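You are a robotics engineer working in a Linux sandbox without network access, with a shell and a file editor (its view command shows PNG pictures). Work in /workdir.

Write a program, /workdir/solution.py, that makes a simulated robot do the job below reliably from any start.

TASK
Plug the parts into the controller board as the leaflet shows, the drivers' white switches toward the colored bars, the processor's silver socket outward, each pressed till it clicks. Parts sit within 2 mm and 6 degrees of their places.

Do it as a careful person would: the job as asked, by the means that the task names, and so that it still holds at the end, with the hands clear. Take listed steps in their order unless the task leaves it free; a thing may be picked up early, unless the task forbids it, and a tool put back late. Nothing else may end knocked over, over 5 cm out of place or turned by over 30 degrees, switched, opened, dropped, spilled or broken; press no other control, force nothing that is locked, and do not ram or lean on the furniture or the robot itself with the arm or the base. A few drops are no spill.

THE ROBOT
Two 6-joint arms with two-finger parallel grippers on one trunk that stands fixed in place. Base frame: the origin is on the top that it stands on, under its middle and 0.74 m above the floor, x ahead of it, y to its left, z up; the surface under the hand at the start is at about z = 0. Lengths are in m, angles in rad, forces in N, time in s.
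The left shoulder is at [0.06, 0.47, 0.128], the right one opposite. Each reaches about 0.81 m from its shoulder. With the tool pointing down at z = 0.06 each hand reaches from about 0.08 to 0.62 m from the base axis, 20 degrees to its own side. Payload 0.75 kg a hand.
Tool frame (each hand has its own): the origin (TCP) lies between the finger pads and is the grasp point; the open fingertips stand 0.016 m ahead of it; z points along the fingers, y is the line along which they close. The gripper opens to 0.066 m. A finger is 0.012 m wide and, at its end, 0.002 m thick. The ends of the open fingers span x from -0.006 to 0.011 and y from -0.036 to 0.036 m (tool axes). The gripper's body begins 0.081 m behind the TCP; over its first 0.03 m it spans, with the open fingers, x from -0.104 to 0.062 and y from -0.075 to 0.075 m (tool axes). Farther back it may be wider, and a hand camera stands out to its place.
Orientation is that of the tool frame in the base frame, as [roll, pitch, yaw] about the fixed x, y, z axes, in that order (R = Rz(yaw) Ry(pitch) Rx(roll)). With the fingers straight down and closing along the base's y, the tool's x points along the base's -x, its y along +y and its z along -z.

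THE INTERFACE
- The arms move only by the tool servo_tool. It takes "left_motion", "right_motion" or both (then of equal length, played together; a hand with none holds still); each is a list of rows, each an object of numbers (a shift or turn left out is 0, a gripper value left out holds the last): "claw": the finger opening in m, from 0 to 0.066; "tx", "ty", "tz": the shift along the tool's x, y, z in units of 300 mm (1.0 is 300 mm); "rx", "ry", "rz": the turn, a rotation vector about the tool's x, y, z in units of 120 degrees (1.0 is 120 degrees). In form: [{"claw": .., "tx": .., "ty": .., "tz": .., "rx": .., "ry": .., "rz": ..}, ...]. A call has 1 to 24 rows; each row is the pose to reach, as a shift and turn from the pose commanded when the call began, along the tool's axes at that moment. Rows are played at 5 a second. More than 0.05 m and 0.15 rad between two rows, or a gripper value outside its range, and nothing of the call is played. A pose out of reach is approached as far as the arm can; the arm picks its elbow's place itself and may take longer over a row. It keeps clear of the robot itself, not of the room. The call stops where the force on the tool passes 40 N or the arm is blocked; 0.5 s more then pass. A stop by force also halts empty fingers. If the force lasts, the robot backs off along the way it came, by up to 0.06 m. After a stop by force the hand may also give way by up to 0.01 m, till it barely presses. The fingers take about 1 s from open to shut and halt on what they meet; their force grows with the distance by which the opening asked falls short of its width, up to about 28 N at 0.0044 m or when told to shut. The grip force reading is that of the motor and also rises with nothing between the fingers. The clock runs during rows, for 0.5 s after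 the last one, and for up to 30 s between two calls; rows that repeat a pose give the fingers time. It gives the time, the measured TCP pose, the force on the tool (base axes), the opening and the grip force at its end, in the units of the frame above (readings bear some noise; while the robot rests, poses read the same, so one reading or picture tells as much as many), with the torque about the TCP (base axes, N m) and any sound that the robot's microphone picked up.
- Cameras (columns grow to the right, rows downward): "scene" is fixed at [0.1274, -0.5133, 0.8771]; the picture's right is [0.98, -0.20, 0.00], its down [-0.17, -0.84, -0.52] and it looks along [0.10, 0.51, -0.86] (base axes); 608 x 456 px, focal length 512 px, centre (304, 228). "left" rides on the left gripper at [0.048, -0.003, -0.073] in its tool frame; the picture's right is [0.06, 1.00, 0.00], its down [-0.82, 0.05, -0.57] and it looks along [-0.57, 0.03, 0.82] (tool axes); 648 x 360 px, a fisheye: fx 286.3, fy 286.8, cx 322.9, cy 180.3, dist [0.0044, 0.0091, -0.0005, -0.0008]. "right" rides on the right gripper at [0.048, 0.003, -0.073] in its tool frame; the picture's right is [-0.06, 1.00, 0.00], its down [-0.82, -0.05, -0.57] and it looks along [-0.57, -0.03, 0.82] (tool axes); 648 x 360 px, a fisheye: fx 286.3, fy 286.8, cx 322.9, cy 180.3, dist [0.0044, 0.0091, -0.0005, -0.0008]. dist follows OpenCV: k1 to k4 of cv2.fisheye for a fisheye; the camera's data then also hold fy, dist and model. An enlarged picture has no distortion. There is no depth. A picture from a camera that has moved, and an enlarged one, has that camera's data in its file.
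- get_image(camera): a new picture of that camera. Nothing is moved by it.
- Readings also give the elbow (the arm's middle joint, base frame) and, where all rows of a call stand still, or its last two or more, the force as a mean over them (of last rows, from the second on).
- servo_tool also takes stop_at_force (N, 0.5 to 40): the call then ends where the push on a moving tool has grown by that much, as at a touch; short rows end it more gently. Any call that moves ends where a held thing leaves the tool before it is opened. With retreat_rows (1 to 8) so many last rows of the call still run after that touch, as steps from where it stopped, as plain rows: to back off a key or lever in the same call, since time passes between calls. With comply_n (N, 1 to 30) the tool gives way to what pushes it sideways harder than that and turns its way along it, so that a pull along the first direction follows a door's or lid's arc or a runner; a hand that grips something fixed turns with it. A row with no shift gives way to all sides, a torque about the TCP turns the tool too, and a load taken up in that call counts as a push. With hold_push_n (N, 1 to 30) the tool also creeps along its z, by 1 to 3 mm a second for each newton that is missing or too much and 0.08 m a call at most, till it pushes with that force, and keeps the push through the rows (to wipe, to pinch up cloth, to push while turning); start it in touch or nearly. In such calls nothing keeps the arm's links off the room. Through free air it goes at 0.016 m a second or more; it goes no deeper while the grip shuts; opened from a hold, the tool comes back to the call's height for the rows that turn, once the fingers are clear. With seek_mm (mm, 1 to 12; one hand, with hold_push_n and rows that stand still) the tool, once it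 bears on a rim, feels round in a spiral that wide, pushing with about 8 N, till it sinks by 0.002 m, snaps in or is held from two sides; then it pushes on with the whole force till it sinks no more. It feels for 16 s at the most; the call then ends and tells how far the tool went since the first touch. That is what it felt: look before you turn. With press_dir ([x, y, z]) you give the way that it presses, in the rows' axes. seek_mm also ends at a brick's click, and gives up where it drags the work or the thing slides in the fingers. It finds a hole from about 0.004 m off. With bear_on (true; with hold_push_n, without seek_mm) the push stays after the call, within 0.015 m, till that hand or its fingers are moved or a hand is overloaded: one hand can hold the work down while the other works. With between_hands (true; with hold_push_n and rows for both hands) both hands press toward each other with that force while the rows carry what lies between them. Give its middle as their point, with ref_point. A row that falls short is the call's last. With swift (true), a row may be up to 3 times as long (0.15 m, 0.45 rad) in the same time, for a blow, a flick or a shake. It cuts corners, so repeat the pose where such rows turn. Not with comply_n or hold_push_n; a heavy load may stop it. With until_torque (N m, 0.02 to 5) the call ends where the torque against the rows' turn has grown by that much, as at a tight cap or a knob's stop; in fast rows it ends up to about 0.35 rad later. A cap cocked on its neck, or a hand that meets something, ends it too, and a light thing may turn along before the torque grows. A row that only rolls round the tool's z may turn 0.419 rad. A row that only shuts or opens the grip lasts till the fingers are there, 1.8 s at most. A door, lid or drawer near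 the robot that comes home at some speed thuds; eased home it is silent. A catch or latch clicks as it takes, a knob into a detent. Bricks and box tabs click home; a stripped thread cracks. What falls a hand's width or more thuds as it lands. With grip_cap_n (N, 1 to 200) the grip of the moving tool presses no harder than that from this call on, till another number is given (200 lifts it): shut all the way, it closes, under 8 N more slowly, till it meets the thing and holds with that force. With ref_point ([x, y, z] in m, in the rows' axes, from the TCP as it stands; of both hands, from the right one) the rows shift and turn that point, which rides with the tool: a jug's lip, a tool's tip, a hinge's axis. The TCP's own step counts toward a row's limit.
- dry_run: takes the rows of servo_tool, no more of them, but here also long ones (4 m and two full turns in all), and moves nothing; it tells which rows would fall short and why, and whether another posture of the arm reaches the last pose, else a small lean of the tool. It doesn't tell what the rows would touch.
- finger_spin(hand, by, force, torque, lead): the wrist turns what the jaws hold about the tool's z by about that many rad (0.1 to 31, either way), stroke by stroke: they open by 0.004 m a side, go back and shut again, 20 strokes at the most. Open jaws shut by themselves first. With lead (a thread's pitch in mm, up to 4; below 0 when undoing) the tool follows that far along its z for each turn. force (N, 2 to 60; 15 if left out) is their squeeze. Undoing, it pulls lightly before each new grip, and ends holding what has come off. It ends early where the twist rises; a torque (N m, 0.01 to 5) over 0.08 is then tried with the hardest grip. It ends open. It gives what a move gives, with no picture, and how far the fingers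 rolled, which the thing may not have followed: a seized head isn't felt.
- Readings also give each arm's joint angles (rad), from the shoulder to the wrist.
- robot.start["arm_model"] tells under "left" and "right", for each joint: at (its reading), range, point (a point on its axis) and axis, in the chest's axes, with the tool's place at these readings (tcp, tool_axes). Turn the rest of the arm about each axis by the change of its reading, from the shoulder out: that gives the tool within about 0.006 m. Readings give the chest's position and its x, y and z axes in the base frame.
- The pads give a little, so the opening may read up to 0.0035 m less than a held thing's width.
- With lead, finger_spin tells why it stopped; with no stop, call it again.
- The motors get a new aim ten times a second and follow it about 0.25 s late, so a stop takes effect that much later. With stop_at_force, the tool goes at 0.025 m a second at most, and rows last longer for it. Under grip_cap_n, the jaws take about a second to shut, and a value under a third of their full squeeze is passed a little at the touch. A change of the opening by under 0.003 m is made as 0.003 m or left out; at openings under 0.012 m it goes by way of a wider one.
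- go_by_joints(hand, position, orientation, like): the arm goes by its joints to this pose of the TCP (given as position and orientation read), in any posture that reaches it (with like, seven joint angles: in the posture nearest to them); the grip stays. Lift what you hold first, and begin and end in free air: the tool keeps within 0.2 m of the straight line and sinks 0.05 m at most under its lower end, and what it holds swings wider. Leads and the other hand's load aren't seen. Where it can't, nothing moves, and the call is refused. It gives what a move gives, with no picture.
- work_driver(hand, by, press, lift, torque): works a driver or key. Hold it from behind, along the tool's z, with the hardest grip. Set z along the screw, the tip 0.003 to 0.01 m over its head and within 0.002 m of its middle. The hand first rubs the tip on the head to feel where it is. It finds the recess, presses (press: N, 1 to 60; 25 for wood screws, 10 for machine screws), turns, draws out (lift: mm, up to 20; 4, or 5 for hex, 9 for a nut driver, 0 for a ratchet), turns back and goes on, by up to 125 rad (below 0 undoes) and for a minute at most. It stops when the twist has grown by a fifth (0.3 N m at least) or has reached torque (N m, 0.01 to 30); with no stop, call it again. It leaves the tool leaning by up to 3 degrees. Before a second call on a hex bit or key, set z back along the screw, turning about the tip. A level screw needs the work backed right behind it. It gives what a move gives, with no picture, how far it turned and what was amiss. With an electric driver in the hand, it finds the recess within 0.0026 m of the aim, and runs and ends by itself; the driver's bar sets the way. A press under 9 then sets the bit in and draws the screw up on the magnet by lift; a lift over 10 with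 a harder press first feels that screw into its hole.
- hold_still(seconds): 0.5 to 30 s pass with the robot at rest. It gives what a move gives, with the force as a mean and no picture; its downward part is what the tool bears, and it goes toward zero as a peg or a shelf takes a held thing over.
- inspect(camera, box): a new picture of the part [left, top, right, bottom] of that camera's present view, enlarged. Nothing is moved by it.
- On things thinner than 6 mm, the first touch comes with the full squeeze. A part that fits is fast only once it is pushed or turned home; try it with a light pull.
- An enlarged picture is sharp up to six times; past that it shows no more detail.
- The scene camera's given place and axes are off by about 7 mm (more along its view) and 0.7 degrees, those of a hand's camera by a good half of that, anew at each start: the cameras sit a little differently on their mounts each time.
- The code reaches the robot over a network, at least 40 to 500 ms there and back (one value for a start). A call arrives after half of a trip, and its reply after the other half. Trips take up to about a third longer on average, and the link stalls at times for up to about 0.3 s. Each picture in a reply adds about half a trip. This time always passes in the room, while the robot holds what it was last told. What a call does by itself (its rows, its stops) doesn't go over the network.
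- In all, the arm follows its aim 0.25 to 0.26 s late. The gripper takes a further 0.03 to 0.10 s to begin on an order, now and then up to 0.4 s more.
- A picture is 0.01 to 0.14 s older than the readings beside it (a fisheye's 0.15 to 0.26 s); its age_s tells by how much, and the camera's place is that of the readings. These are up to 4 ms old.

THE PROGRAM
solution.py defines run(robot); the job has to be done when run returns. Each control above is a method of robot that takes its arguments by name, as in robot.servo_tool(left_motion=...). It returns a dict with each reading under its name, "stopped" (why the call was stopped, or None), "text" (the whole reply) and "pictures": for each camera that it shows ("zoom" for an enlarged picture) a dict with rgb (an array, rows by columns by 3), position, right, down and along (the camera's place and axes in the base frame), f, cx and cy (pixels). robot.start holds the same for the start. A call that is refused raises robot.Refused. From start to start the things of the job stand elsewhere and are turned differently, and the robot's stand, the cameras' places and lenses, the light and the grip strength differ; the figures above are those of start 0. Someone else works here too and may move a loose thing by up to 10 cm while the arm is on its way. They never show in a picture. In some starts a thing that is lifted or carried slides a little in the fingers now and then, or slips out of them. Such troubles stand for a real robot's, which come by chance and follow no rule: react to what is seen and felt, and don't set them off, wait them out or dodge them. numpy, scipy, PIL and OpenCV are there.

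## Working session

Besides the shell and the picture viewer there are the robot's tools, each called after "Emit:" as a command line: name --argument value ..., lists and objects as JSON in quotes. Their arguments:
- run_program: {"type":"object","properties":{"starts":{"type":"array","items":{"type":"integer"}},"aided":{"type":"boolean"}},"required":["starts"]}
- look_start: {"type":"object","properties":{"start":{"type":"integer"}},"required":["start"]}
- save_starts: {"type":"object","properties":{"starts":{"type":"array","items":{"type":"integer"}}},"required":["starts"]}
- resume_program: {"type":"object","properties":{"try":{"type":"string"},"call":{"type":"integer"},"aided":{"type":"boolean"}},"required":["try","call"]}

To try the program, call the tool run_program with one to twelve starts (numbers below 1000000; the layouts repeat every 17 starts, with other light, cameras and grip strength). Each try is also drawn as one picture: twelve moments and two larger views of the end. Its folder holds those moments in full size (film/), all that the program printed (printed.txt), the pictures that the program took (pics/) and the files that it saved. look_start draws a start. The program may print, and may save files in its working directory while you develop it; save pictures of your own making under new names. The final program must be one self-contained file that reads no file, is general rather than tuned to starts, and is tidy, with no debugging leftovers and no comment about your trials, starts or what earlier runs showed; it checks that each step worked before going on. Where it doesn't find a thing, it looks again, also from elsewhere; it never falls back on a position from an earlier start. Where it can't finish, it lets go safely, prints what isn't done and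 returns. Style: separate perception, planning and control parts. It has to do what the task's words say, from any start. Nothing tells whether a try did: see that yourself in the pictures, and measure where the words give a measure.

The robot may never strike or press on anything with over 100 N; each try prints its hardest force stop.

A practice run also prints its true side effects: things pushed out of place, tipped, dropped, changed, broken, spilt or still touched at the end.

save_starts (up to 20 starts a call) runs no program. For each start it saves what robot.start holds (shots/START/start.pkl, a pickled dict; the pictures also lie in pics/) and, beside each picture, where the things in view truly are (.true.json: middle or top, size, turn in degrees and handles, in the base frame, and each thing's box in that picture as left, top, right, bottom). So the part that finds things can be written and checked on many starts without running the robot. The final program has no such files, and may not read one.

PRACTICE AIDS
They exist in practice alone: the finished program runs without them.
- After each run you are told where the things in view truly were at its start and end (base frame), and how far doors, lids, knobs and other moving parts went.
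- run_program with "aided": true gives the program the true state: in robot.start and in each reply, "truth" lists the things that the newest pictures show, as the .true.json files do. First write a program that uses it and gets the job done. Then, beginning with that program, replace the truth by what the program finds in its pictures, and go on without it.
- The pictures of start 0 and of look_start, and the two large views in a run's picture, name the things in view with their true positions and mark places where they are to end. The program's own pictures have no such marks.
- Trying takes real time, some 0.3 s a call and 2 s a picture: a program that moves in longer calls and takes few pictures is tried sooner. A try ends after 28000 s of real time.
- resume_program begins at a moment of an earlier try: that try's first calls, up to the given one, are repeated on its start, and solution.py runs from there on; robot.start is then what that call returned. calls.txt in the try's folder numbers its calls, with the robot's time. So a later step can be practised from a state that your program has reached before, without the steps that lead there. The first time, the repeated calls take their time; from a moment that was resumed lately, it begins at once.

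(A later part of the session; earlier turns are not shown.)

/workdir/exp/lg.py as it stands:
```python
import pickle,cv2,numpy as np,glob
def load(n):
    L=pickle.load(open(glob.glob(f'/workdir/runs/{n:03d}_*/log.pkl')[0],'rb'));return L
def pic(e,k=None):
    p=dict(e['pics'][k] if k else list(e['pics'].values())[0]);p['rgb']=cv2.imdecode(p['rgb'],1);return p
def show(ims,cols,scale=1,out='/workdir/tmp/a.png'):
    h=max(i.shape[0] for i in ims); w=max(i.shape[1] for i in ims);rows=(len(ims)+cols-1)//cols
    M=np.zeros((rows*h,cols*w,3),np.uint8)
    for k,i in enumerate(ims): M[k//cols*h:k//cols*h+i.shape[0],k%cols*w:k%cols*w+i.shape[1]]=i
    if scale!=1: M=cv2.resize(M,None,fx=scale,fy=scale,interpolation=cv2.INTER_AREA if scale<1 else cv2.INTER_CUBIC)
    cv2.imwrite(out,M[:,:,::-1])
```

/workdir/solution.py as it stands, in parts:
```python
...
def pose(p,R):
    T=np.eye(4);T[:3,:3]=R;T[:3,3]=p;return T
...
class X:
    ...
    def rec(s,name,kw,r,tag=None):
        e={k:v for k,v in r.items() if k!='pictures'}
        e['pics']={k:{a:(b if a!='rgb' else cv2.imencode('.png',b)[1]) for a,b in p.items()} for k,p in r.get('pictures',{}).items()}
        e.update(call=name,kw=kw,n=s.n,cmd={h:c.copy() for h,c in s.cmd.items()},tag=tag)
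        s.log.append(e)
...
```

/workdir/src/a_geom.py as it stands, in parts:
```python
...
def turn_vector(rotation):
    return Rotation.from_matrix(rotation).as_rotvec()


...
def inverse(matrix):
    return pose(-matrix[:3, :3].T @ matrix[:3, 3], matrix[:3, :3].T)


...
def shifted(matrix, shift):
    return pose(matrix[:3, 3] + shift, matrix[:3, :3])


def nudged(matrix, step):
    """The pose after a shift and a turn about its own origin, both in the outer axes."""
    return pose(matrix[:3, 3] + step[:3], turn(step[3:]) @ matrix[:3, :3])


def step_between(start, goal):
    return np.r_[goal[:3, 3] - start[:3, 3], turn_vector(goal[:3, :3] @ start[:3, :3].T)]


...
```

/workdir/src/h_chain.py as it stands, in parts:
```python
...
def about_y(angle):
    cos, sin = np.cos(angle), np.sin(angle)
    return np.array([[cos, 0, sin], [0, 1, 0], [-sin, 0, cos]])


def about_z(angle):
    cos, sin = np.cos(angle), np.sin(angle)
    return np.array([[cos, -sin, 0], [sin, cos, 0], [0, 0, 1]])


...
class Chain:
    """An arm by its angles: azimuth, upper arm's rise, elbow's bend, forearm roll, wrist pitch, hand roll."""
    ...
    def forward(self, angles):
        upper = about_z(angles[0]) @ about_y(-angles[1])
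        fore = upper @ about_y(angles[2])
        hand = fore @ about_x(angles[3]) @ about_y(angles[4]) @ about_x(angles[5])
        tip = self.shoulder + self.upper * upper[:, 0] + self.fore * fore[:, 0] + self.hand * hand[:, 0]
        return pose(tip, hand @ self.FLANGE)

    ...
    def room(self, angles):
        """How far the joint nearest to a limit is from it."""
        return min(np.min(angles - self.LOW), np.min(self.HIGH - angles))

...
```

```bash
cd /workdir; cat exp/pm.py | head -120; cat exp/e3.py; cat shots/2/pics/*scene.true.json | head -60; ls shots/2 shots/2/pics
```

```text
# parametrised models for offline calibration
def _ld():
    g={}
    exec(''.join(open('/workdir/src/'+f).read() for f in ('a_geom.py','b_shape.py','d_fit.py','e_match.py')),g);return g
globals().update({k:v for k,v in _ld().items() if not k.startswith('__')})
from types import SimpleNamespace as NS
P0=dict(
 board=dict(top=11.6,my=58,mw=24.2,md=15.2,mh=9,wall=2.3,dy=8,dw=5.6,dl=28.2,dh=8.5,px=-80,py=-48,pl=58.7,fy=-48,fw=19.2,fd=5.6,fh=9,f2=44,by=-13,bw=24.1,bd=4.1,fby=-57,fbw=20.1,fbd=5.1,rx=100,ry=-48,rs=8,rl=23,rw=5.6,rh=11,cy=8,cd=6.5,ch=5.3,g=1.8,sx=129,sy=74,sd=5.6,sh=1.2,plz=2,rg=6,rgl=7.5,rgw=2,fg=4.7,fgl=6.4,fgw=2,pcx=270,pcy=160,plx=294,ply=184),
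 block=dict(w=21,d=14,z0=8,fw=19,fd=10,sd=3.7,hw=3.4,h0=11.6,h1=16.6,sl=3,sw=0.66,top=22),
 blue=dict(z1=8.5,z2=10.1,top=27.1,hw=18,hl=21,hy=4.5,ft=1.5,hb=12.6,sw=12,sl=6,sy=-12,sz=14.1,q=1.65,qp=3.5,pw=24,pl=32,z0=6),
 proc=dict(z0=6,z1=8.5,z2=10.1,top=23.6,sx=-20.5,sl=21,sw=16,cx=4,cs=12,cz=11.4,c2=17.5,c2s=5,c2z=11.1,bx=25,bs=3.6,bz=12.6,pw=20),
 relay=dict(z0=10.5,lw=18.3,ld=8.2,bx=8,by=6,bl=6.3,top=36,d=26),
 fuse=dict(z0=6.5,z1=17,top=19,w=18,d=4.8,rd=5.4,bx=4.7,bw=5.2),
)
P0['gold']=dict(P0['blue'],top=22.1)
def board(p):
    t=p.top;T=(t,);B=[box('plate',0,0,(0,p.plz),p.plx,p.ply),box('pcb',0,0,(t-1.6,t),p.pcx,p.pcy)]
    for k,x in enumerate(row(6,42)):
        z=(t,t+p.mh)
        for s in(-1,1):
            B+=[box('green',x,p.my+s*(p.md-p.wall)/2,z,p.mw,p.wall),box('green',x+s*(p.mw-p.wall)/2,p.my,z,p.wall,p.md)]
            B+=[box('black',x+s*10.16,p.dy,(t,t+p.dh),p.dw,p.dl)]+[box('brass',x+s*10.16,p.dy+y,(t+p.dh,),p.g,p.g) for y in row(10,2.54)]
        B+=[box('sky' if k<3 else 'sand',x,p.by,T,p.bw,p.bd),box('white',x,p.cy,(t+p.ch,),p.cd,p.cd,disc=True)]
    for s in(-1,1):
        B+=[box('black',p.px,p.py+s*7.62,(t,t+p.dh),p.pl,p.dw)]+[box('brass',p.px+x,p.py+s*7.62,(t+p.dh,),p.g,p.g) for x in row(22,2.54)]
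        B+=[box('black',p.rx+s*p.rs,p.ry,(t,t+p.rh),p.rw,p.rl)]+[box('brass',p.rx+s*p.rs,p.ry+y,(t+p.rh,),p.rgw,p.rgl) for y in(-p.rg,p.rg)]
        B+=[box('white',x,s*p.sy,(t+p.sh,),p.sd,p.sd,disc=True) for x in(-p.sx,0,p.sx)]
    for x,c in((0,'red'),(p.f2,'yellow')):
        B+=[box('black',x,p.fy,(t,t+p.fh),p.fw,p.fd),box(c,x,p.fby,T,p.fbw,p.fbd)]+[box('brass',x+d,p.fy,(t+p.fh,),p.fgl,p.fgw) for d in(-p.fg,p.fg)]
    return B
def block(p):
    B=[box('green',0,0,(p.z0,p.top),p.w,p.d,0.8),box('green',0,0,(0,p.z0),p.fw,p.fd,0.6)]
    for x in row(4,5.08):
        B+=[box('steel',x,0,(p.top,),p.sd,p.sd,disc=True),box('black',x,0,(p.top,),p.sw,p.sl)]+[box('black',x,s*p.d/2,(p.h0,p.h1),p.hw,0) for s in(-1,1)]
    return B
def driver(p,c):
    B=[box('black',0,0,(p.z1,p.z2),p.pw,p.pl),box(c,0,p.hy,(p.z2,p.hb),p.hw,p.hl),box('white',0,p.sy,(p.z2,p.sz),p.sw,p.sl,0.4)]
    B+=[box(c,x,p.hy,(p.hb,p.top),p.ft,p.hl) for x in row(6,(p.hw-p.ft)/5)]+[box('black',x,p.sy,(p.sz,),p.q,p.q) for x in row(3,p.qp)]
    for s in(-1,1): B+=[box('black',s*10.16,0,(p.z0,p.z1),2.5,25.4)]+[box('brass',s*10.16,y,(0,p.z0),0.8,0.8) for y in row(10,2.54)]
    return B
def proc(p):
    B=[box('red',0,0,(p.z1,p.z2),62,p.pw),box('steel',p.sx,0,(p.z2,p.top),p.sl,p.sw,0.4),box('black',p.cx,0,(p.z2,p.cz),p.cs,p.cs),box('black',p.c2,0,(p.z2,p.c2z),p.c2s,p.c2s),box('white',p.bx,0,(p.z2,p.bz),p.bs,p.bs)]
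    for s in(-1,1): B+=[box('black',0,s*7.62,(p.z0,p.z1),55.9,2.5)]+[box('brass',x,s*7.62,(0,p.z0),0.8,0.8) for x in row(22,2.54)]
    return B
def relay(p):
    return [box('black',0,0,(p.z0,p.top),26,p.d,1.0),box('white',0,0,(p.top,),p.lw,p.ld)]+[box('steel',a*p.bx,b*p.by,(0,p.z0),0.8,p.bl) for a in(-1,1) for b in(-1,1)]
def fuse(p,c='yellow'):
    return [box(c,0,0,(p.z0,p.z1),p.w,p.d,0.6),box(c,0,0,(p.z1,p.top),19.1,p.rd,0.6)]+[box('steel',s*p.bx,0,(0,p.z0),p.bw,0.7) for s in(-1,1)]
MAKE=dict(board=board,block=block,blue=lambda p:driver(p,'blue'),gold=lambda p:driver(p,'gold'),proc=proc,relay=relay,fuse=fuse)
def make(n,p): return Shape(MAKE[n](NS(**p)),spacing=1.5 if n=='board' else 0.8)
def overlay(picture,shape,placed,occluders=(),up=1):
    e=Edges(picture,shape,placed,3,occluders);im=cv2.resize(picture.rgb,None,fx=up,fy=up,interpolation=cv2.INTER_CUBIC)
    s=np.max(e.strength*np.exp(-0.5*(e.offsets/1.2)**2),axis=1) if len(e.pixels) else []
    for u,k in zip(e.pixels,s): cv2.circle(im,tuple(int(v) for v in np.round(((u+0.5)*up-0.5)*16)),14,(255,255,0) if k>0.3 else (255,0,255),-1,cv2.LINE_AA,4)
    return im
def bundle(n,p,views,fixed=(),sig=(4,3,2,1.5,1.2,1,1),backdrop=None):
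    keys=[k for k in p if k not in fixed];p=dict(p)
    for sg in sig:
        S=make(n,p);D=[]
        for k in keys:
            b=MAKE[n](NS(**dict(p,**{k:p[k]+0.01})));lo=np.array([x[0] for x in b])*MM;hi=np.array([x[1] for x in b])*MM
            D.append((lo[S.owner]+S.share*(hi-lo)[S.owner]-S.points)/0.01)
        H=np.eye(len(keys))*2.0;g=np.zeros(len(keys));back=[]
        for v in views:
            f=fit_pose(v['pic'],S,v['pose'],2*sg,backdrop=backdrop);v['pose']=T=f.pose;v['sup']=f.support
            e=Edges(v['pic'],S,T,int(3*sg)+1,backdrop=backdrop);base=e.moved(apply(T,e.points))
            miss,tr=e.pull(base,sg)
            A=np.stack([e.moved(apply(nudged(T,s),e.points))-base for s in np.eye(6)*1e-5],1)/1e-5
            Bm=np.stack([e.moved(apply(T,e.points+d[e.index]*0.01))-base for d in D],1)/0.01
            Ai=np.linalg.inv((A.T*tr)@A+np.eye(6));C=(A.T*tr)@Bm;a=(A.T*tr)@miss
            H+=(Bm.T*tr)@Bm-C.T@Ai@C;g+=(Bm.T*tr)@miss-C.T@Ai@a;back.append((Ai,C,a))
        d=np.linalg.solve(H,g)*1.3
        for k,x in zip(keys,d): p[k]=p[k]+x
        for v,(Ai,C,a) in zip(views,back): v['pose']=nudged(v['pose'],Ai@(a-C@d))
    sd=np.sqrt(np.diag(np.linalg.inv(H)))
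    print(n,' '.join(f'{k}={p[k]:.2f}'+('?' if s>0.15 else '') for k,s in zip(keys,sd)),'| sup',np.round([v['sup'] for v in views],2))
    return p
def run(robot):
    x=X(robot);rng=np.random.default_rng(0)
    x.go('right',pose([0.3,-0.4,0.25],DOWN));x.go('left',pose([0.3,0.4,0.25],DOWN))
    x.call('get_image',camera='scene',tag='scene')
    x.call('inspect',camera='scene',box=[250,180,430,315],tag='sceneboard')
    h='left'
    x.go(h,pose([0.19,0.29,0.08],Rz(-1)@DOWN));r=x.call('get_image',camera='scene')
    P=np.array([t for t in r['truth'] if 'proc' in t['name']][0]['centre'])
    az=-1.0
    for k,(da,tilt) in enumerate([(-2.4,0),(-1.2,0),(0,0),(1.2,0),(2.4,0),(1.2,0.5),(0,0.5)]):
        R=Rz(az+da)@Ry(-tilt)@DOWN
        p=P-R[:,2]*0.045+R[:,0]*0.02;p[2]=max(p[2],0.06)
        r=x.go(h,pose(p,R),hold=2);zoom_at(x,h,P,0.045,tag='rpm')
    B=np.array([0.335,0.02,0.02])
    for h,az in(('left',-1.0),('right',1.05)):
        x.go(h,pose([0.3,0.2 if h=='left' else -0.2,0.15],Rz(az)@DOWN))
        for k,da in enumerate([-2.4,-2.1,-1.6,-1.0,-0.5,0,0.5,1.0,1.6,2.1,2.4,1.5,0.5,-0.5,-1.5,-1,0,1]):
            tilt=0 if k<11 else rng.uniform(-0.6,0.5)
            R=Rz(az+da)@Ry(-tilt)@DOWN
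            p=B+[rng.uniform(-.04,.04),rng.uniform(-.07,.07),0]-R[:,2]*rng.uniform(0.04,0.12);p[2]=max(p[2],0.065)
            r=x.go(h,pose(p,R),hold=2);x.call('inspect',camera=h,box=[162,0,486,180],tag='board')
            if k%3==0: x.call('get_image',camera=h,tag='boardfish')
        x.go(h,pose([0.3,0.4 if h=='left' else -0.4,0.25],DOWN))
    # gripper seen by the other hand
    x.go('left',pose([0.3,0.13,0.2],DOWN))
    x.go('right',pose([0.3,-0.2,0.2],Rz(np.pi/2)@Ry(-0.9)@DOWN),hold=2)
    for yaw,cl in((0,0.02),(-np.pi/2,0.02),(-np.pi/2,0.0),(-np.pi,0.02)):
        x.go('left',pose([0.3,0.05,0.15],Rz(yaw)@DOWN),hold=5,claw=cl)
        x.call('inspect',camera='right',box=[200,60,450,310],tag='grip')
        x.call('inspect',camera='left',box=[224,60,424,260],tag='own')
    x.save()
{"time_s": 0.0, "things": [{"name": "blue stepper driver", "centre": [0.475, 0.295, 0.014], "size": [0.024, 0.032, 0.027], "yaw": -124.0, "tilt": 0, "foot_top_z": [0.0, 0.027], "box": [207, 135, 227, 155]}, {"name": "green terminal block", "centre": [0.364, -0.186, 0.011], "size": [0.021, 0.014, 0.022], "yaw": -124.0, "tilt": 0, "foot_top_z": [0.0, 0.022], "box": [438, 245, 452, 260]}, {"name": "blue stepper driver", "centre": [0.545, 0.357, 0.014], "size": [0.024, 0.032, 0.027], "yaw": -21.0, "tilt": 0, "foot_top_z": [0.0, 0.027], "box": [189, 99, 209, 119]}, {"name": "green terminal block", "centre": [0.46, -0.085, 0.011], "size": [0.021, 0.014, 0.022], "yaw": -120.0, "tilt": 0, "foot_top_z": [0.0, 0.022]}, {"name": "blue stepper driver", "centre": [0.098, 0.064, 0.014], "size": [0.024, 0.032, 0.027], "yaw": -60.0, "tilt": 0, "foot_top_z": [0.0, 0.027], "box": [268, 347, 285, 369]}, {"name": "green terminal block", "centre": [0.149, -0.206, 0.011], "size": [0.021, 0.014, 0.022], "yaw":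 -41.0, "tilt": 0, "foot_top_z": [0.0, 0.022], "box": [427, 362, 443, 377]}, {"name": "gold stepper driver", "centre": [0.408, 0.279, 0.011], "size": [0.024, 0.032, 0.022], "yaw": -66.0, "tilt": 0, "foot_top_z": [0.0, 0.022], "box": [207, 166, 221, 185]}, {"name": "green terminal block", "centre": [0.357, -0.231, 0.011], "size": [0.021, 0.014, 0.022], "yaw": 98.0, "tilt": 0, "foot_top_z": [0.0, 0.022], "box": [461, 257, 475, 267]}, {"name": "gold stepper driver", "centre": [0.341, 0.314, 0.011], "size": [0.024, 0.032, 0.022], "yaw": -29.0, "tilt": 0, "foot_top_z": [0.0, 0.022], "box": [176, 192, 197, 212]}, {"name": "green terminal block", "centre": [0.57, -0.257, 0.011], "size": [0.021, 0.014, 0.022], "yaw": 159.0, "tilt": 0, "foot_top_z": [0.0, 0.022], "box": [492, 158, 505, 173]}, {"name": "gold stepper driver", "centre": [0.198, 0.108, 0.011], "size": [0.024, 0.032, 0.022], "yaw": -103.0, "tilt": 0, "foot_top_z": [0.0, 0.022], "box": [258, 287, 278, 309]}, {"name": "green terminal block", "centre": [0.526, -0.265, 0.011], "size": [0.021, 0.014, 0.022], "yaw": -119.0, "tilt": 0, "foot_top_z": [0.0, 0.022], "box": [492, 179, 507, 193]}, {"name": "red processor module", "centre": [0.169, 0.293, 0.012], "size": [0.062, 0.02, 0.024], "yaw": 88.0, "tilt": 0, "foot_top_z": [0.0, 0.024], "box": [149, 279, 185, 298]}, {"name": "black relay", "centre": [0.267, -0.23, 0.018], "size": [0.026, 0.026, 0.036], "yaw": 171.0, "tilt": 0, "foot_top_z": [0.0, 0.036], "box": [450, 296, 472, 317]}, {"name": "red fuse", "centre": [0.129, -0.038, 0.002], "size": [0.019, 0.005, 0.019], "yaw": 102.0, "tilt": 87, "foot_top_z": [-0.001, 0.006], "box": [332, 351, 343, 362]}, {"name": "yellow fuse", "centre": [0.23, 0.227, 0.002], "size": [0.019, 0.005, 0.019], "yaw": 54.0, "tilt": 87, "foot_top_z":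 [-0.001, 0.006], "box": [206, 260, 219, 273]}]}shots/2:
pics
start.pkl

shots/2/pics:
000_left.json
000_left.png
000_left.true.json
000_right.json
000_right.png
000_right.true.json
000_scene.json
000_scene.png
000_scene.true.json
```

View /workdir/start0/pics/000_scene.png

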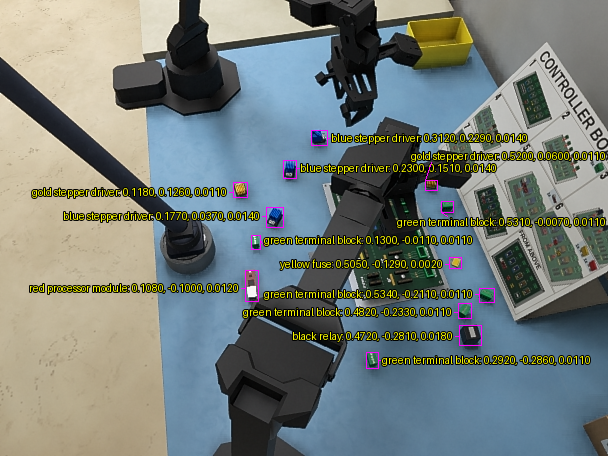

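View /workdir/start0/pics/000_right.png

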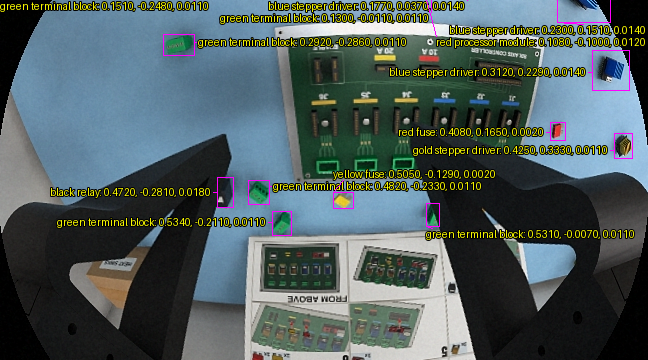

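```bash
cd /workdir; cat > src/m_arm.py <<'EOF'


# ======================================================================================
# Control: one arm
# ======================================================================================

class Link:
    """The robot's controls, with the newest readings."""

    def __init__(self, robot):
        self.robot, self.readings = robot, robot.start

    def call(self, name, **arguments):
        reply = getattr(self.robot, name)(**arguments)
        if "left_position" in reply:
            self.readings = reply
        return reply


class Arm:
    """Brings the joints' readings to wanted angles, making up for their sag and friction."""

    def __init__(self, link, side):
        self.link, self.side = link, side
        self.chain = Chain(link.readings["arm_model"][side], np.array(link.readings["chest position"]))
        self.command = self.read_pose()
        self.lag = {1: np.array([7, 26, 8, 10, 3, 8]) * 1e-3, -1: np.array([-7, -3, -8, -10, -3, -8]) * 1e-3}

    def read(self, name):
        return self.link.readings[f"{self.side}_{name}"]

    def read_pose(self):
        return pose(self.read("position"), Rotation.from_euler("xyz", self.read("orientation")).as_matrix())

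    def angles(self):
        return self.chain.angles(self.read_pose())

    def play(self, poses, claw=None, **options):
        """Commands these poses, one a row. Gives the last reply."""
        for first in range(0, len(poses), 24):
            rows = []
            for goal in poses[first:first + 24]:
                step = inverse(self.command) @ goal
                values = np.r_[step[:3, 3] / 0.3, turn_vector(step[:3, :3]) / (120 * DEG)]
                rows.append(dict(zip(("tx", "ty", "tz", "rx", "ry", "rz"), values.tolist())))
                if claw is not None:
                    rows[-1]["claw"] = float(claw)
            reply = self.link.call("servo_tool", **{f"{self.side}_motion": rows}, **options)
            self.command = self.read_pose() if reply["stopped"] else goal
            if reply["stopped"]:
                break
        return reply

    def rows_through(self, waypoints, stride):
        """Poses along straight lines in the joints from the command through these angles."""
        poses, start = [], self.chain.angles(self.command)
        for end in waypoints:
            line = [self.chain.forward(angles) for angles in np.linspace(start, end, 9)]
            length = max(max(distance / stride, angle / (3 * stride)) for distance, angle in map(gap, line, line[1:]))
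            poses += [self.chain.forward(angles) for angles in np.linspace(start, end, int(8 * length) + 2)[1:]]
            start = end
        return poses

    def aim_for(self, goal, start, tolerance=4e-4):
        """The command that draws each joint from `start` to `goal`, and the way that each one goes."""
        way = np.where(np.abs(goal - start) > tolerance, np.sign(goal - start), 0)
        held = goal + self.chain.angles(self.command) - self.angles()
        return np.select([way > 0, way < 0], [goal + self.lag[1], goal + self.lag[-1]], held), way

    def step_to(self, goal, stride=0.02, **options):
        start = self.angles()
        aim, way = self.aim_for(goal, start)
        poses = self.rows_through([aim], stride)
        reply = self.play(poses + poses[-1:] * 2, **options)
        if not reply["stopped"]:
            for sign, lag in self.lag.items():
                lag[way == sign] = (aim - self.angles())[way == sign]
        return reply
EOF
cat > exp/rec.py <<'EOF'

# ---- development recorder (not part of the final program) ----
import pickle, time
np.set_printoptions(precision=4,suppress=True,linewidth=200)
LOG=[];TAG=[None]
def _rec(name,kw,r):
    e={k:v for k,v in r.items() if k!='pictures'}
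    e['pics']={k:{a:(b if a!='rgb' else cv2.imencode('.png',b)[1]) for a,b in p.items()} for k,p in r.get('pictures',{}).items()}
    e.update(call=name,kw=kw,n=len(LOG),tag=TAG[0]);LOG.append(e)
_call=Link.call
def _logged(self,name,**kw):
    if not LOG: _rec('start',{},self.robot.start)
    r=_call(self,name,**kw);_rec(name,kw,r);return r
Link.call=_logged
def note(**kw): LOG[-1].setdefault('notes',[]).append(kw)
def save_log(): pickle.dump(LOG,open('log.pkl','wb'))
EOF
cat > exp/e4.py <<'EOF'
def run(robot):
    link=Link(robot);A={s:Arm(link,s) for s in('left','right')};rng=np.random.default_rng(0)
    def go(a,T,claw=None):
        q=a.chain.angles(T);assert a.chain.room(q)>0,(q,T)
        ps=a.rows_through([q],0.04);return a.play(ps+ps[-1:]*(5 if claw is not None else 2),claw)
    def settle(a,T,n):
        q=a.chain.angles(T)
        for k in range(n):
            q0=a.angles();a.step_to(q)
            note(side=a.side,k=k,goal=q,q0=q0,q=a.angles(),c=a.chain.angles(a.command),err=step_between(T,a.read_pose()))
    try:
        L,R=A['left'],A['right']
        go(L,pose([0.3,0.4,0.25],POINTING_DOWN))
        TAG[0]='settle'
        T=pose([0.3,-0.04,0.075],about_z(0.1)@POINTING_DOWN);go(R,T);settle(R,T,5)
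        for i in range(7):
            T=nudged(T,np.r_[rng.normal(0,1.5*MM,3),rng.normal(0,0.6*DEG,3)]);settle(R,T,4)
        for i in range(3):
            T=shifted(T,[0,0,-0.006]);settle(R,T,2)
        link.call('hold_still',seconds=5);note(side='right',k=9,goal=R.angles(),q0=R.angles(),q=R.angles(),c=R.chain.angles(R.command),err=step_between(T,R.read_pose()))
        go(R,pose([0.3,-0.04,0.15],POINTING_DOWN))
        TAG[0]='fing'
        for a,p in((R,[0.30,-0.42,0.06]),(L,[0.33,0.45,0.06])):
            go(a,pose(np.add(p,[0,0,0.08]),POINTING_DOWN))
            go(a,pose(p,about_y(0.35)@POINTING_DOWN))
            for cl in (0.066,0.04,0.02,0.0):
                a.play([a.command]*6,cl)
                link.call('get_image',camera=a.side) if cl in(0.066,0.02) else None
                link.call('inspect',camera=a.side,box=[174,30,474,330] if cl>0.03 else [234,70,414,250])
            go(a,pose(np.add(p,[0,0,0.15]),POINTING_DOWN))
        TAG[0]='grip'
        go(R,pose([0.25,-0.22,0.26],about_z(np.pi/2)@about_y(-0.95)@POINTING_DOWN))
        for yaw,cl in((0,0.03),(-np.pi/4,0.03),(-np.pi/2,0.03),(-np.pi/2,0.066),(-np.pi,0.03),(np.pi/2,0.03)):
            go(L,pose([0.25,0.02,0.20],about_z(yaw)@POINTING_DOWN),cl)
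            link.call('inspect',camera='right',box=[174,0,474,300])
        TAG[0]='leaf'
        go(L,pose([0.3,0.4,0.25],POINTING_DOWN),0.066)
        for p,yaw in(([0.3,-0.3,0.25],0.6),([0.28,-0.1,0.25],0.1),([0.5,-0.4,0.2],1.3)):
            go(R,pose(p,about_z(yaw)@POINTING_DOWN),0.066);link.call('get_image',camera='right')
        link.call('get_image',camera='scene')
    finally: save_log()
EOF
cat > mk.sh <<'EOF'
#!/bin/bash
# mk.sh exp/eN.py : experiment build ; mk.sh : final build
cd /workdir
if [ -z "$1" ]; then cat src/*.py > solution.py; else cat src/*.py exp/rec.py "$@" > solution.py; fi
python -m py_compile solution.py && wc -l solution.py
EOF
chmod +x mk.sh; ./mk.sh exp/e4.py; python - <<'EOF'
import pickle,numpy as np
g={};exec(open('/workdir/solution.py').read(),g);globals().update(g)
s=pickle.load(open('/workdir/shots/2/start.pkl','rb'));print([k for k in s])
ch={h:Chain(s['arm_model'][h],np.array(s['chest position'])) for h in('left','right')}
for h,T in [('right',pose([0.3,-0.04,0.075],about_z(0.1)@POINTING_DOWN)),('right',pose([0.30,-0.42,0.06],about_y(0.35)@POINTING_DOWN)),('right',pose([0.25,-0.22,0.26],about_z(np.pi/2)@about_y(-0.95)@POINTING_DOWN))]+[('left',pose([0.25,0.02,0.20],about_z(y)@POINTING_DOWN)) for y in (0,-np.pi,np.pi/2)]+[('right',pose([0.5,-0.4,0.2],about_z(1.3)@POINTING_DOWN))]:
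    q=ch[h].angles(T);print(h,q.round(2),ch[h].room(q),T[:3,2].round(2))
EOF
```

```text
662 solution.py
['stopped', 'text', 'time_s', 'left_position', 'left_orientation', 'left_force', 'left_torque', 'left_width', 'left_finger_force', 'left_joint angles', 'left_elbow', 'right_position', 'right_orientation', 'right_force', 'right_torque', 'right_width', 'right_finger_force', 'right_joint angles', 'right_elbow', 'chest position', 'chest axes', 'pictures', 'arm_model']
right [1.06 0.84 1.12 0.   1.3  0.96] 0.642297504608075 [ 0.  0. -1.]
right [0.16 1.34 1.97 0.06 1.28 0.13] 0.8286768277760388 [-0.34  0.   -0.94]
right [ 0.43  1.86  2.01  0.95  1.13 -1.44] 0.7394101441011047 [ 0.    0.81 -0.58]
left [-1.17  0.9   0.79  0.    1.68 -1.17] 0.4611945792245167 [ 0.  0. -1.]
left [-1.17  0.9   0.79  0.    1.68  1.97] 0.4611945792245167 [ 0.  0. -1.]
left [-1.17  0.9   0.79  0.    1.68 -2.74] 0.23803178017384052 [ 0.  0. -1.]
right [ 0.16  1.07  1.07  0.    1.58 -1.14] 0.5600163200189672 [ 0.  0. -1.]
```

Emit:
run_program --starts '[2]' --aided true

```text
start 2: the program ran to its end; ended at 137 s after 91 calls; force stops 0; side effects: none; picture: runs/007_start2/film.png
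truly, at the start (base frame, m): blue stepper driver middle [0.475, 0.295, 0.014], turned -124.0 degrees; green terminal block middle [0.364, -0.186, 0.011], turned -124.0 degrees; blue stepper driver middle [0.545, 0.357, 0.014], turned -21.0 degrees; green terminal block middle [0.46, -0.085, 0.011], turned -120.0 degrees; blue stepper driver middle [0.098, 0.064, 0.014], turned -60.0 degrees; green terminal block middle [0.149, -0.206, 0.011], turned -41.0 degrees; gold stepper driver middle [0.408, 0.279, 0.011], turned -66.0 degrees; green terminal block middle [0.357, -0.231, 0.011], turned 98.0 degrees; gold stepper driver middle [0.341, 0.314, 0.011], turned -29.0 degrees; green terminal block middle [0.57, -0.257, 0.011], turned 159.0 degrees; gold stepper driver middle [0.198, 0.108, 0.011], turned -103.0 degrees; green terminal block middle [0.526, -0.265, 0.011], turned -119.0 degrees; red processor module middle [0.169, 0.293, 0.012], turned 88.0 degrees; black relay middle [0.267, -0.23, 0.018], turned 171.0 degrees; red fuse middle [0.129, -0.038, 0.002], turned 102.0 degrees; yellow fuse middle [0.23, 0.227, 0.002], turned 54.0 degrees
truly, at the end (base frame, m): blue stepper driver middle [0.475, 0.295, 0.014], turned -124.0 degrees; green terminal block middle [0.364, -0.186, 0.011], turned -124.0 degrees; blue stepper driver middle [0.545, 0.357, 0.014], turned -21.0 degrees; green terminal block middle [0.46, -0.085, 0.011], turned -120.0 degrees; blue stepper driver middle [0.098, 0.064, 0.014], turned -60.0 degrees; green terminal block middle [0.149, -0.206, 0.011], turned -41.0 degrees; gold stepper driver middle [0.408, 0.279, 0.011], turned -66.0 degrees; green terminal block middle [0.357, -0.231, 0.011], turned 98.0 degrees; gold stepper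 driver middle [0.341, 0.314, 0.011], turned -29.0 degrees; green terminal block middle [0.57, -0.257, 0.011], turned 159.0 degrees; gold stepper driver middle [0.198, 0.108, 0.011], turned -103.0 degrees; green terminal block middle [0.526, -0.265, 0.011], turned -119.0 degrees; red processor module middle [0.169, 0.293, 0.012], turned 88.0 degrees; black relay middle [0.267, -0.23, 0.018], turned 171.0 degrees; red fuse middle [0.129, -0.038, 0.002], turned 102.0 degrees; yellow fuse middle [0.23, 0.227, 0.002], turned 54.0 degrees
```

```bash
cd /workdir/exp; rm -f ../tmp/a.png; python - <<'EOF'
from lg import *
np.set_printoptions(precision=1,suppress=True,linewidth=200,floatmode='fixed')
L=load(7)
for e in L:
    for n in e.get('notes',[]):
        f=lambda v:' '.join(f'{x:6.1f}' for x in v)
        print(n['k'],'need',f((n['goal']-n['q0'])*1e3),'| left',f((n['goal']-n['q'])*1e3),'| lag',f((n['c']-n['q'])*1e3),'|',f(np.r_[n['err'][:3]*1e3,np.degrees(np.linalg.norm(n['err'][3:]))]))
show([pic(e)['rgb'] for e in L if e['tag']=='fing' and e['call']=='inspect'][:4],2,0.9)
EOF
```

```text
0 need   -0.1   -7.5    2.8   -1.3   -3.1   -3.1 | left   -0.4   -6.9   -2.4    9.9    2.9   -3.5 | lag   -0.5   -9.9    5.6   -0.1   -0.1  -11.5 |    1.6   -0.6    2.7    0.7
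1 need   -0.4   -6.9   -2.4    9.9    2.9   -3.5 | left    0.2    0.2   -1.5   -0.4   -3.0   -0.1 | lag   -6.8   -9.7   -9.5    9.6   -0.0  -11.6 |   -0.5   -0.9   -0.5    0.3
2 need    0.2    0.2   -1.5   -0.4   -3.0   -0.1 | left    2.8    3.4    4.4    3.8   -2.8    2.4 | lag   -4.0   -6.3   -5.0    3.7   -3.0   -9.3 |    2.1   -0.6   -0.4    0.2
3 need    2.8    3.4    4.4    3.8   -2.8    2.4 | left   -2.0   -8.7    0.1   -5.1    1.9   -6.0 | lag    5.0   17.3    5.7    4.5   -1.0    2.0 |   -1.3    1.7    4.3    0.7
4 need   -2.0   -8.7    0.1   -5.1    1.9   -6.0 | left    2.8    1.4   -0.7   -2.3    0.1    7.1 | lag   -4.0   -8.3    5.0    1.4    0.0   -4.6 |    0.7   -0.7   -0.9    0.3
0 need    4.1    5.2    2.4   -6.8   -3.0    5.7 | left    2.0    0.8    2.2   -1.6   -3.9    3.3 | lag    7.0   18.2    7.9   -0.2   -4.9    5.3 |    0.5   -0.5    0.2    0.2
1 need    2.0    0.8    2.2   -1.6   -3.9    3.3 | left   -4.7   -2.0   -3.4    5.6    6.4   -3.5 | lag    2.3   16.1    4.6    5.4    1.5    1.8 |   -0.9    1.0    0.0    0.5
2 need   -4.7   -2.0   -3.4    5.6    6.4   -3.5 | left   -0.5   -1.0   -1.9    1.1    1.7    0.0 | lag   -4.5   -9.3   -6.9    5.5    1.7   -4.5 |   -0.1   -0.1   -0.1    0.1
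3 need   -0.5   -1.0   -1.9    1.1    1.7    0.0 | left   -0.3   -0.8   -1.6    1.1    1.6    0.2 | lag   -4.8  -10.1   -8.5    6.6    3.3   -4.3 |    0.0   -0.1   -0.1    0.1
0 need    2.5  -15.5  -22.9  -11.5   16.7    5.8 | left    2.4   -4.7   -8.6   -5.7    3.5    6.1 | lag    4.7  -14.7  -17.1   -0.3    6.9    7.9 |   -0.6   -1.3   -0.2    0.3
1 need    2.4   -4.7   -8.6   -5.7    3.5    6.1 | left   -2.0   10.1   13.8    2.3   -5.0   -5.2 | lag    2.7   -4.7   -3.3    2.0    1.9    2.7 |    0.7    2.3   -1.0    0.2
2 need   -2.0   10.1   13.8    2.3   -5.0   -5.2 | left   -0.8    2.8    6.1   -0.3   -6.3   -5.4 | lag   -5.6   18.9   10.7    6.3   -4.8   -9.9 |   -0.2    0.5    0.4    0.3
3 need   -0.8    2.8    6.1   -0.3   -6.3   -5.4 | left    1.4   -4.3   -6.3   -3.1    3.3    4.5 | lag   -4.1   14.6    4.4    3.2   -1.5   -5.4 |   -0.3   -0.8    0.3    0.2
0 need   10.8   -2.1    4.0  -12.1   -0.6   19.6 | left    0.9   -2.1    0.1   -1.5    0.3   -2.2 | lag    3.6   -6.8    4.5    0.6   -1.2    0.5 |    0.2    0.1    1.1    0.3
1 need    0.9   -2.1    0.1   -1.5    0.3   -2.2 | left    0.8    0.9   -1.0   -0.9    0.0   -2.5 | lag    4.4   -5.9    3.5   -0.3   -1.2   -7.9 |    0.0   -0.4   -0.7    0.2
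2 need    0.8    0.9   -1.0   -0.9    0.0   -2.5 | left   -0.1   -1.1   -0.6    2.9    1.4    2.6 | lag    4.4   13.5   -4.0    2.6    0.3   -5.4 |    0.5   -0.1    0.4    0.3
3 need   -0.1   -1.1   -0.6    2.9    1.4    2.6 | left   -0.4   -1.3    0.2   -0.9   -3.2    1.4 | lag    4.0   -7.1   -3.8    5.5   -1.3    1.8 |   -0.6   -0.3    0.7    0.1
0 need   -0.3    3.9    9.6   -0.3  -23.5   -1.8 | left   -0.2    3.7    4.6   -1.7   -7.5   -0.6 | lag    3.8   17.3    9.1    3.8   -8.7   -6.0 |   -0.6   -0.2   -0.5    0.4
1 need   -0.2    3.7    4.6   -1.7   -7.5   -0.6 | left   -0.4   -2.0   -5.4   -2.0    9.7   -1.8 | lag    3.4   15.2    3.7    0.5    1.0   -7.8 |   -0.3    0.7   -0.5    0.4
2 need   -0.4   -2.0   -5.4   -2.0    9.7   -1.8 | left   -0.6   -2.0   -5.7    2.6    7.1   -1.4 | lag    2.8   -9.1   -9.5    3.1    5.8   -9.2 |    0.1   -0.2   -0.6    0.2
3 need   -0.6   -2.0   -5.7    2.6    7.1   -1.4 | left    0.1   -1.3   -1.3   -2.4   -2.2    2.9 | lag   -4.0  -10.4  -10.7    3.1    3.6   -6.3 |   -0.7   -0.5    0.3    0.2
0 need    1.4   -9.4  -11.2  -11.4    5.9    4.1 | left    1.4    0.1    0.6   -6.2   -3.7    4.7 | lag    5.7  -10.3  -10.2   -3.1   -0.2    6.5 |   -0.7   -0.3    0.1    0.4
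1 need    1.4    0.1    0.6   -6.2   -3.7    4.7 | left   -0.7    3.7    3.1    5.1   -6.2   -0.7 | lag    5.0   -6.5    6.7    2.0   -5.2    5.9 |    0.3   -0.8   -0.9    0.5
2 need   -0.7    3.7    3.1    5.1   -6.2   -0.7 | left    0.2    1.7   -0.1    2.7    1.7   -1.1 | lag   -3.8   16.9    6.6    5.9   -3.5   -7.5 |    0.7   -0.1   -0.8    0.2
3 need    0.2    1.7   -0.1    2.7    1.7   -1.1 | left    0.4   -3.4   -5.9    2.7    2.6   -1.0 | lag   -3.4   13.5    0.7    8.6    2.4   -8.5 |    0.2   -1.2   -0.0    0.2
0 need    0.9    2.7    5.2    7.5   -6.6   -5.3 | left    0.0    2.2   -0.5   -7.2    0.1    5.0 | lag    5.0   15.8    6.1    1.4   -3.3   -3.5 |   -1.3    0.4   -1.3    0.5
1 need    0.0    2.2   -0.5   -7.2    0.1    5.0 | left   -0.7    0.1    0.6    0.0   -1.1   -6.8 | lag    4.4   15.9   -9.6    2.0   -4.4   -0.9 |   -0.3    0.1    0.1    0.3
2 need   -0.7    0.1    0.6    0.0   -1.1   -6.8 | left    0.3   -2.8   -2.7   -0.6    3.8   -5.7 | lag   -3.5   13.1    3.4    1.5    0.4   -9.1 |    0.1    0.1    0.6    0.4
3 need    0.3   -2.8   -2.7   -0.6    3.8   -5.7 | left    0.9   -0.8   -2.0   -0.8   -3.3    2.0 | lag   -2.6  -11.1  -11.6    1.2   -0.9   -7.1 |   -0.3   -1.2   -0.2    0.3
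0 need    4.1   16.7   24.0   -5.3  -32.2   -8.5 | left   -0.5    0.3    0.8    1.3   -6.0    0.7 | lag    4.6   16.2    4.2    2.5   -5.5   -6.4 |   -0.4   -0.9    0.0    0.3
1 need   -0.5    0.3    0.8    1.3   -6.0    0.7 | left   -0.7   -3.0   -5.7    1.3    5.9    0.3 | lag   -4.2   13.2   -1.5    2.8    0.4   -0.6 |   -0.2   -0.2   -0.2    0.2
2 need   -0.7   -3.0   -5.7    1.3    5.9    0.3 | left    1.1   -3.4   -6.1    1.0    8.1    0.3 | lag   -3.1  -14.4  -17.7    3.8    7.2   -0.3 |    0.7   -0.3   -0.1    0.3
3 need    1.1   -3.4   -6.1    1.0    8.1    0.3 | left    1.0    3.5    2.9   -2.6   -1.4   -0.7 | lag    5.6  -11.0  -14.7    1.2    5.8   -1.0 |    0.2    0.3   -0.9    0.2
0 need    1.0   -2.9   13.1   -2.8  -17.9   -0.1 | left   -1.6   -2.5    0.6    2.1    0.7    1.3 | lag    4.0  -13.5   -0.9    4.6    1.1    0.3 |   -0.1    0.6    1.4    0.3
1 need   -1.6   -2.5    0.6    2.1    0.7    1.3 | left   -0.7    4.5   -2.6    2.1   -6.5   -0.1 | lag   -3.8   -9.0   -3.5    3.3   -0.8   -0.6 |   -1.0   -2.1   -3.0    0.8
0 need   -0.7   -2.2    7.0    1.9  -22.8    0.5 | left    1.2    0.6    6.4   -0.4   -3.8   -0.9 | lag   -2.6   -8.4    2.9    2.9   -2.8   -1.6 |    1.0    0.7    1.5    0.2
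1 need    1.2    0.6    6.4   -0.4   -3.8   -0.9 | left    0.6   -0.1    0.9   -1.6    2.6    0.7 | lag    4.6   16.1    3.8    3.0   -0.2   -5.6 |    0.4    0.7    0.3    0.2
0 need    0.6   -7.1   10.1   -1.8  -13.5    1.3 | left    0.1   -3.7   -6.3   -1.6    6.3    2.1 | lag    4.6  -12.1   -2.5    1.4    6.2    0.5 |   -0.4   -0.2    0.0    0.2
1 need    0.1   -3.7   -6.3   -1.6    6.3    2.1 | left   -0.1    4.8    6.7   -2.2   -1.0    2.3 | lag    4.5   -7.3   -8.0   -0.9   -1.7    2.8 |    0.3    1.5   -0.5    0.2
9 need    0.0    0.0    0.0    0.0    0.0    0.0 | left    0.0    0.0    0.0    0.0    0.0    0.0 | lag    3.9   -5.3   -3.1   -0.9   -4.7    2.3 |    0.4    2.3   -0.1    0.2
```

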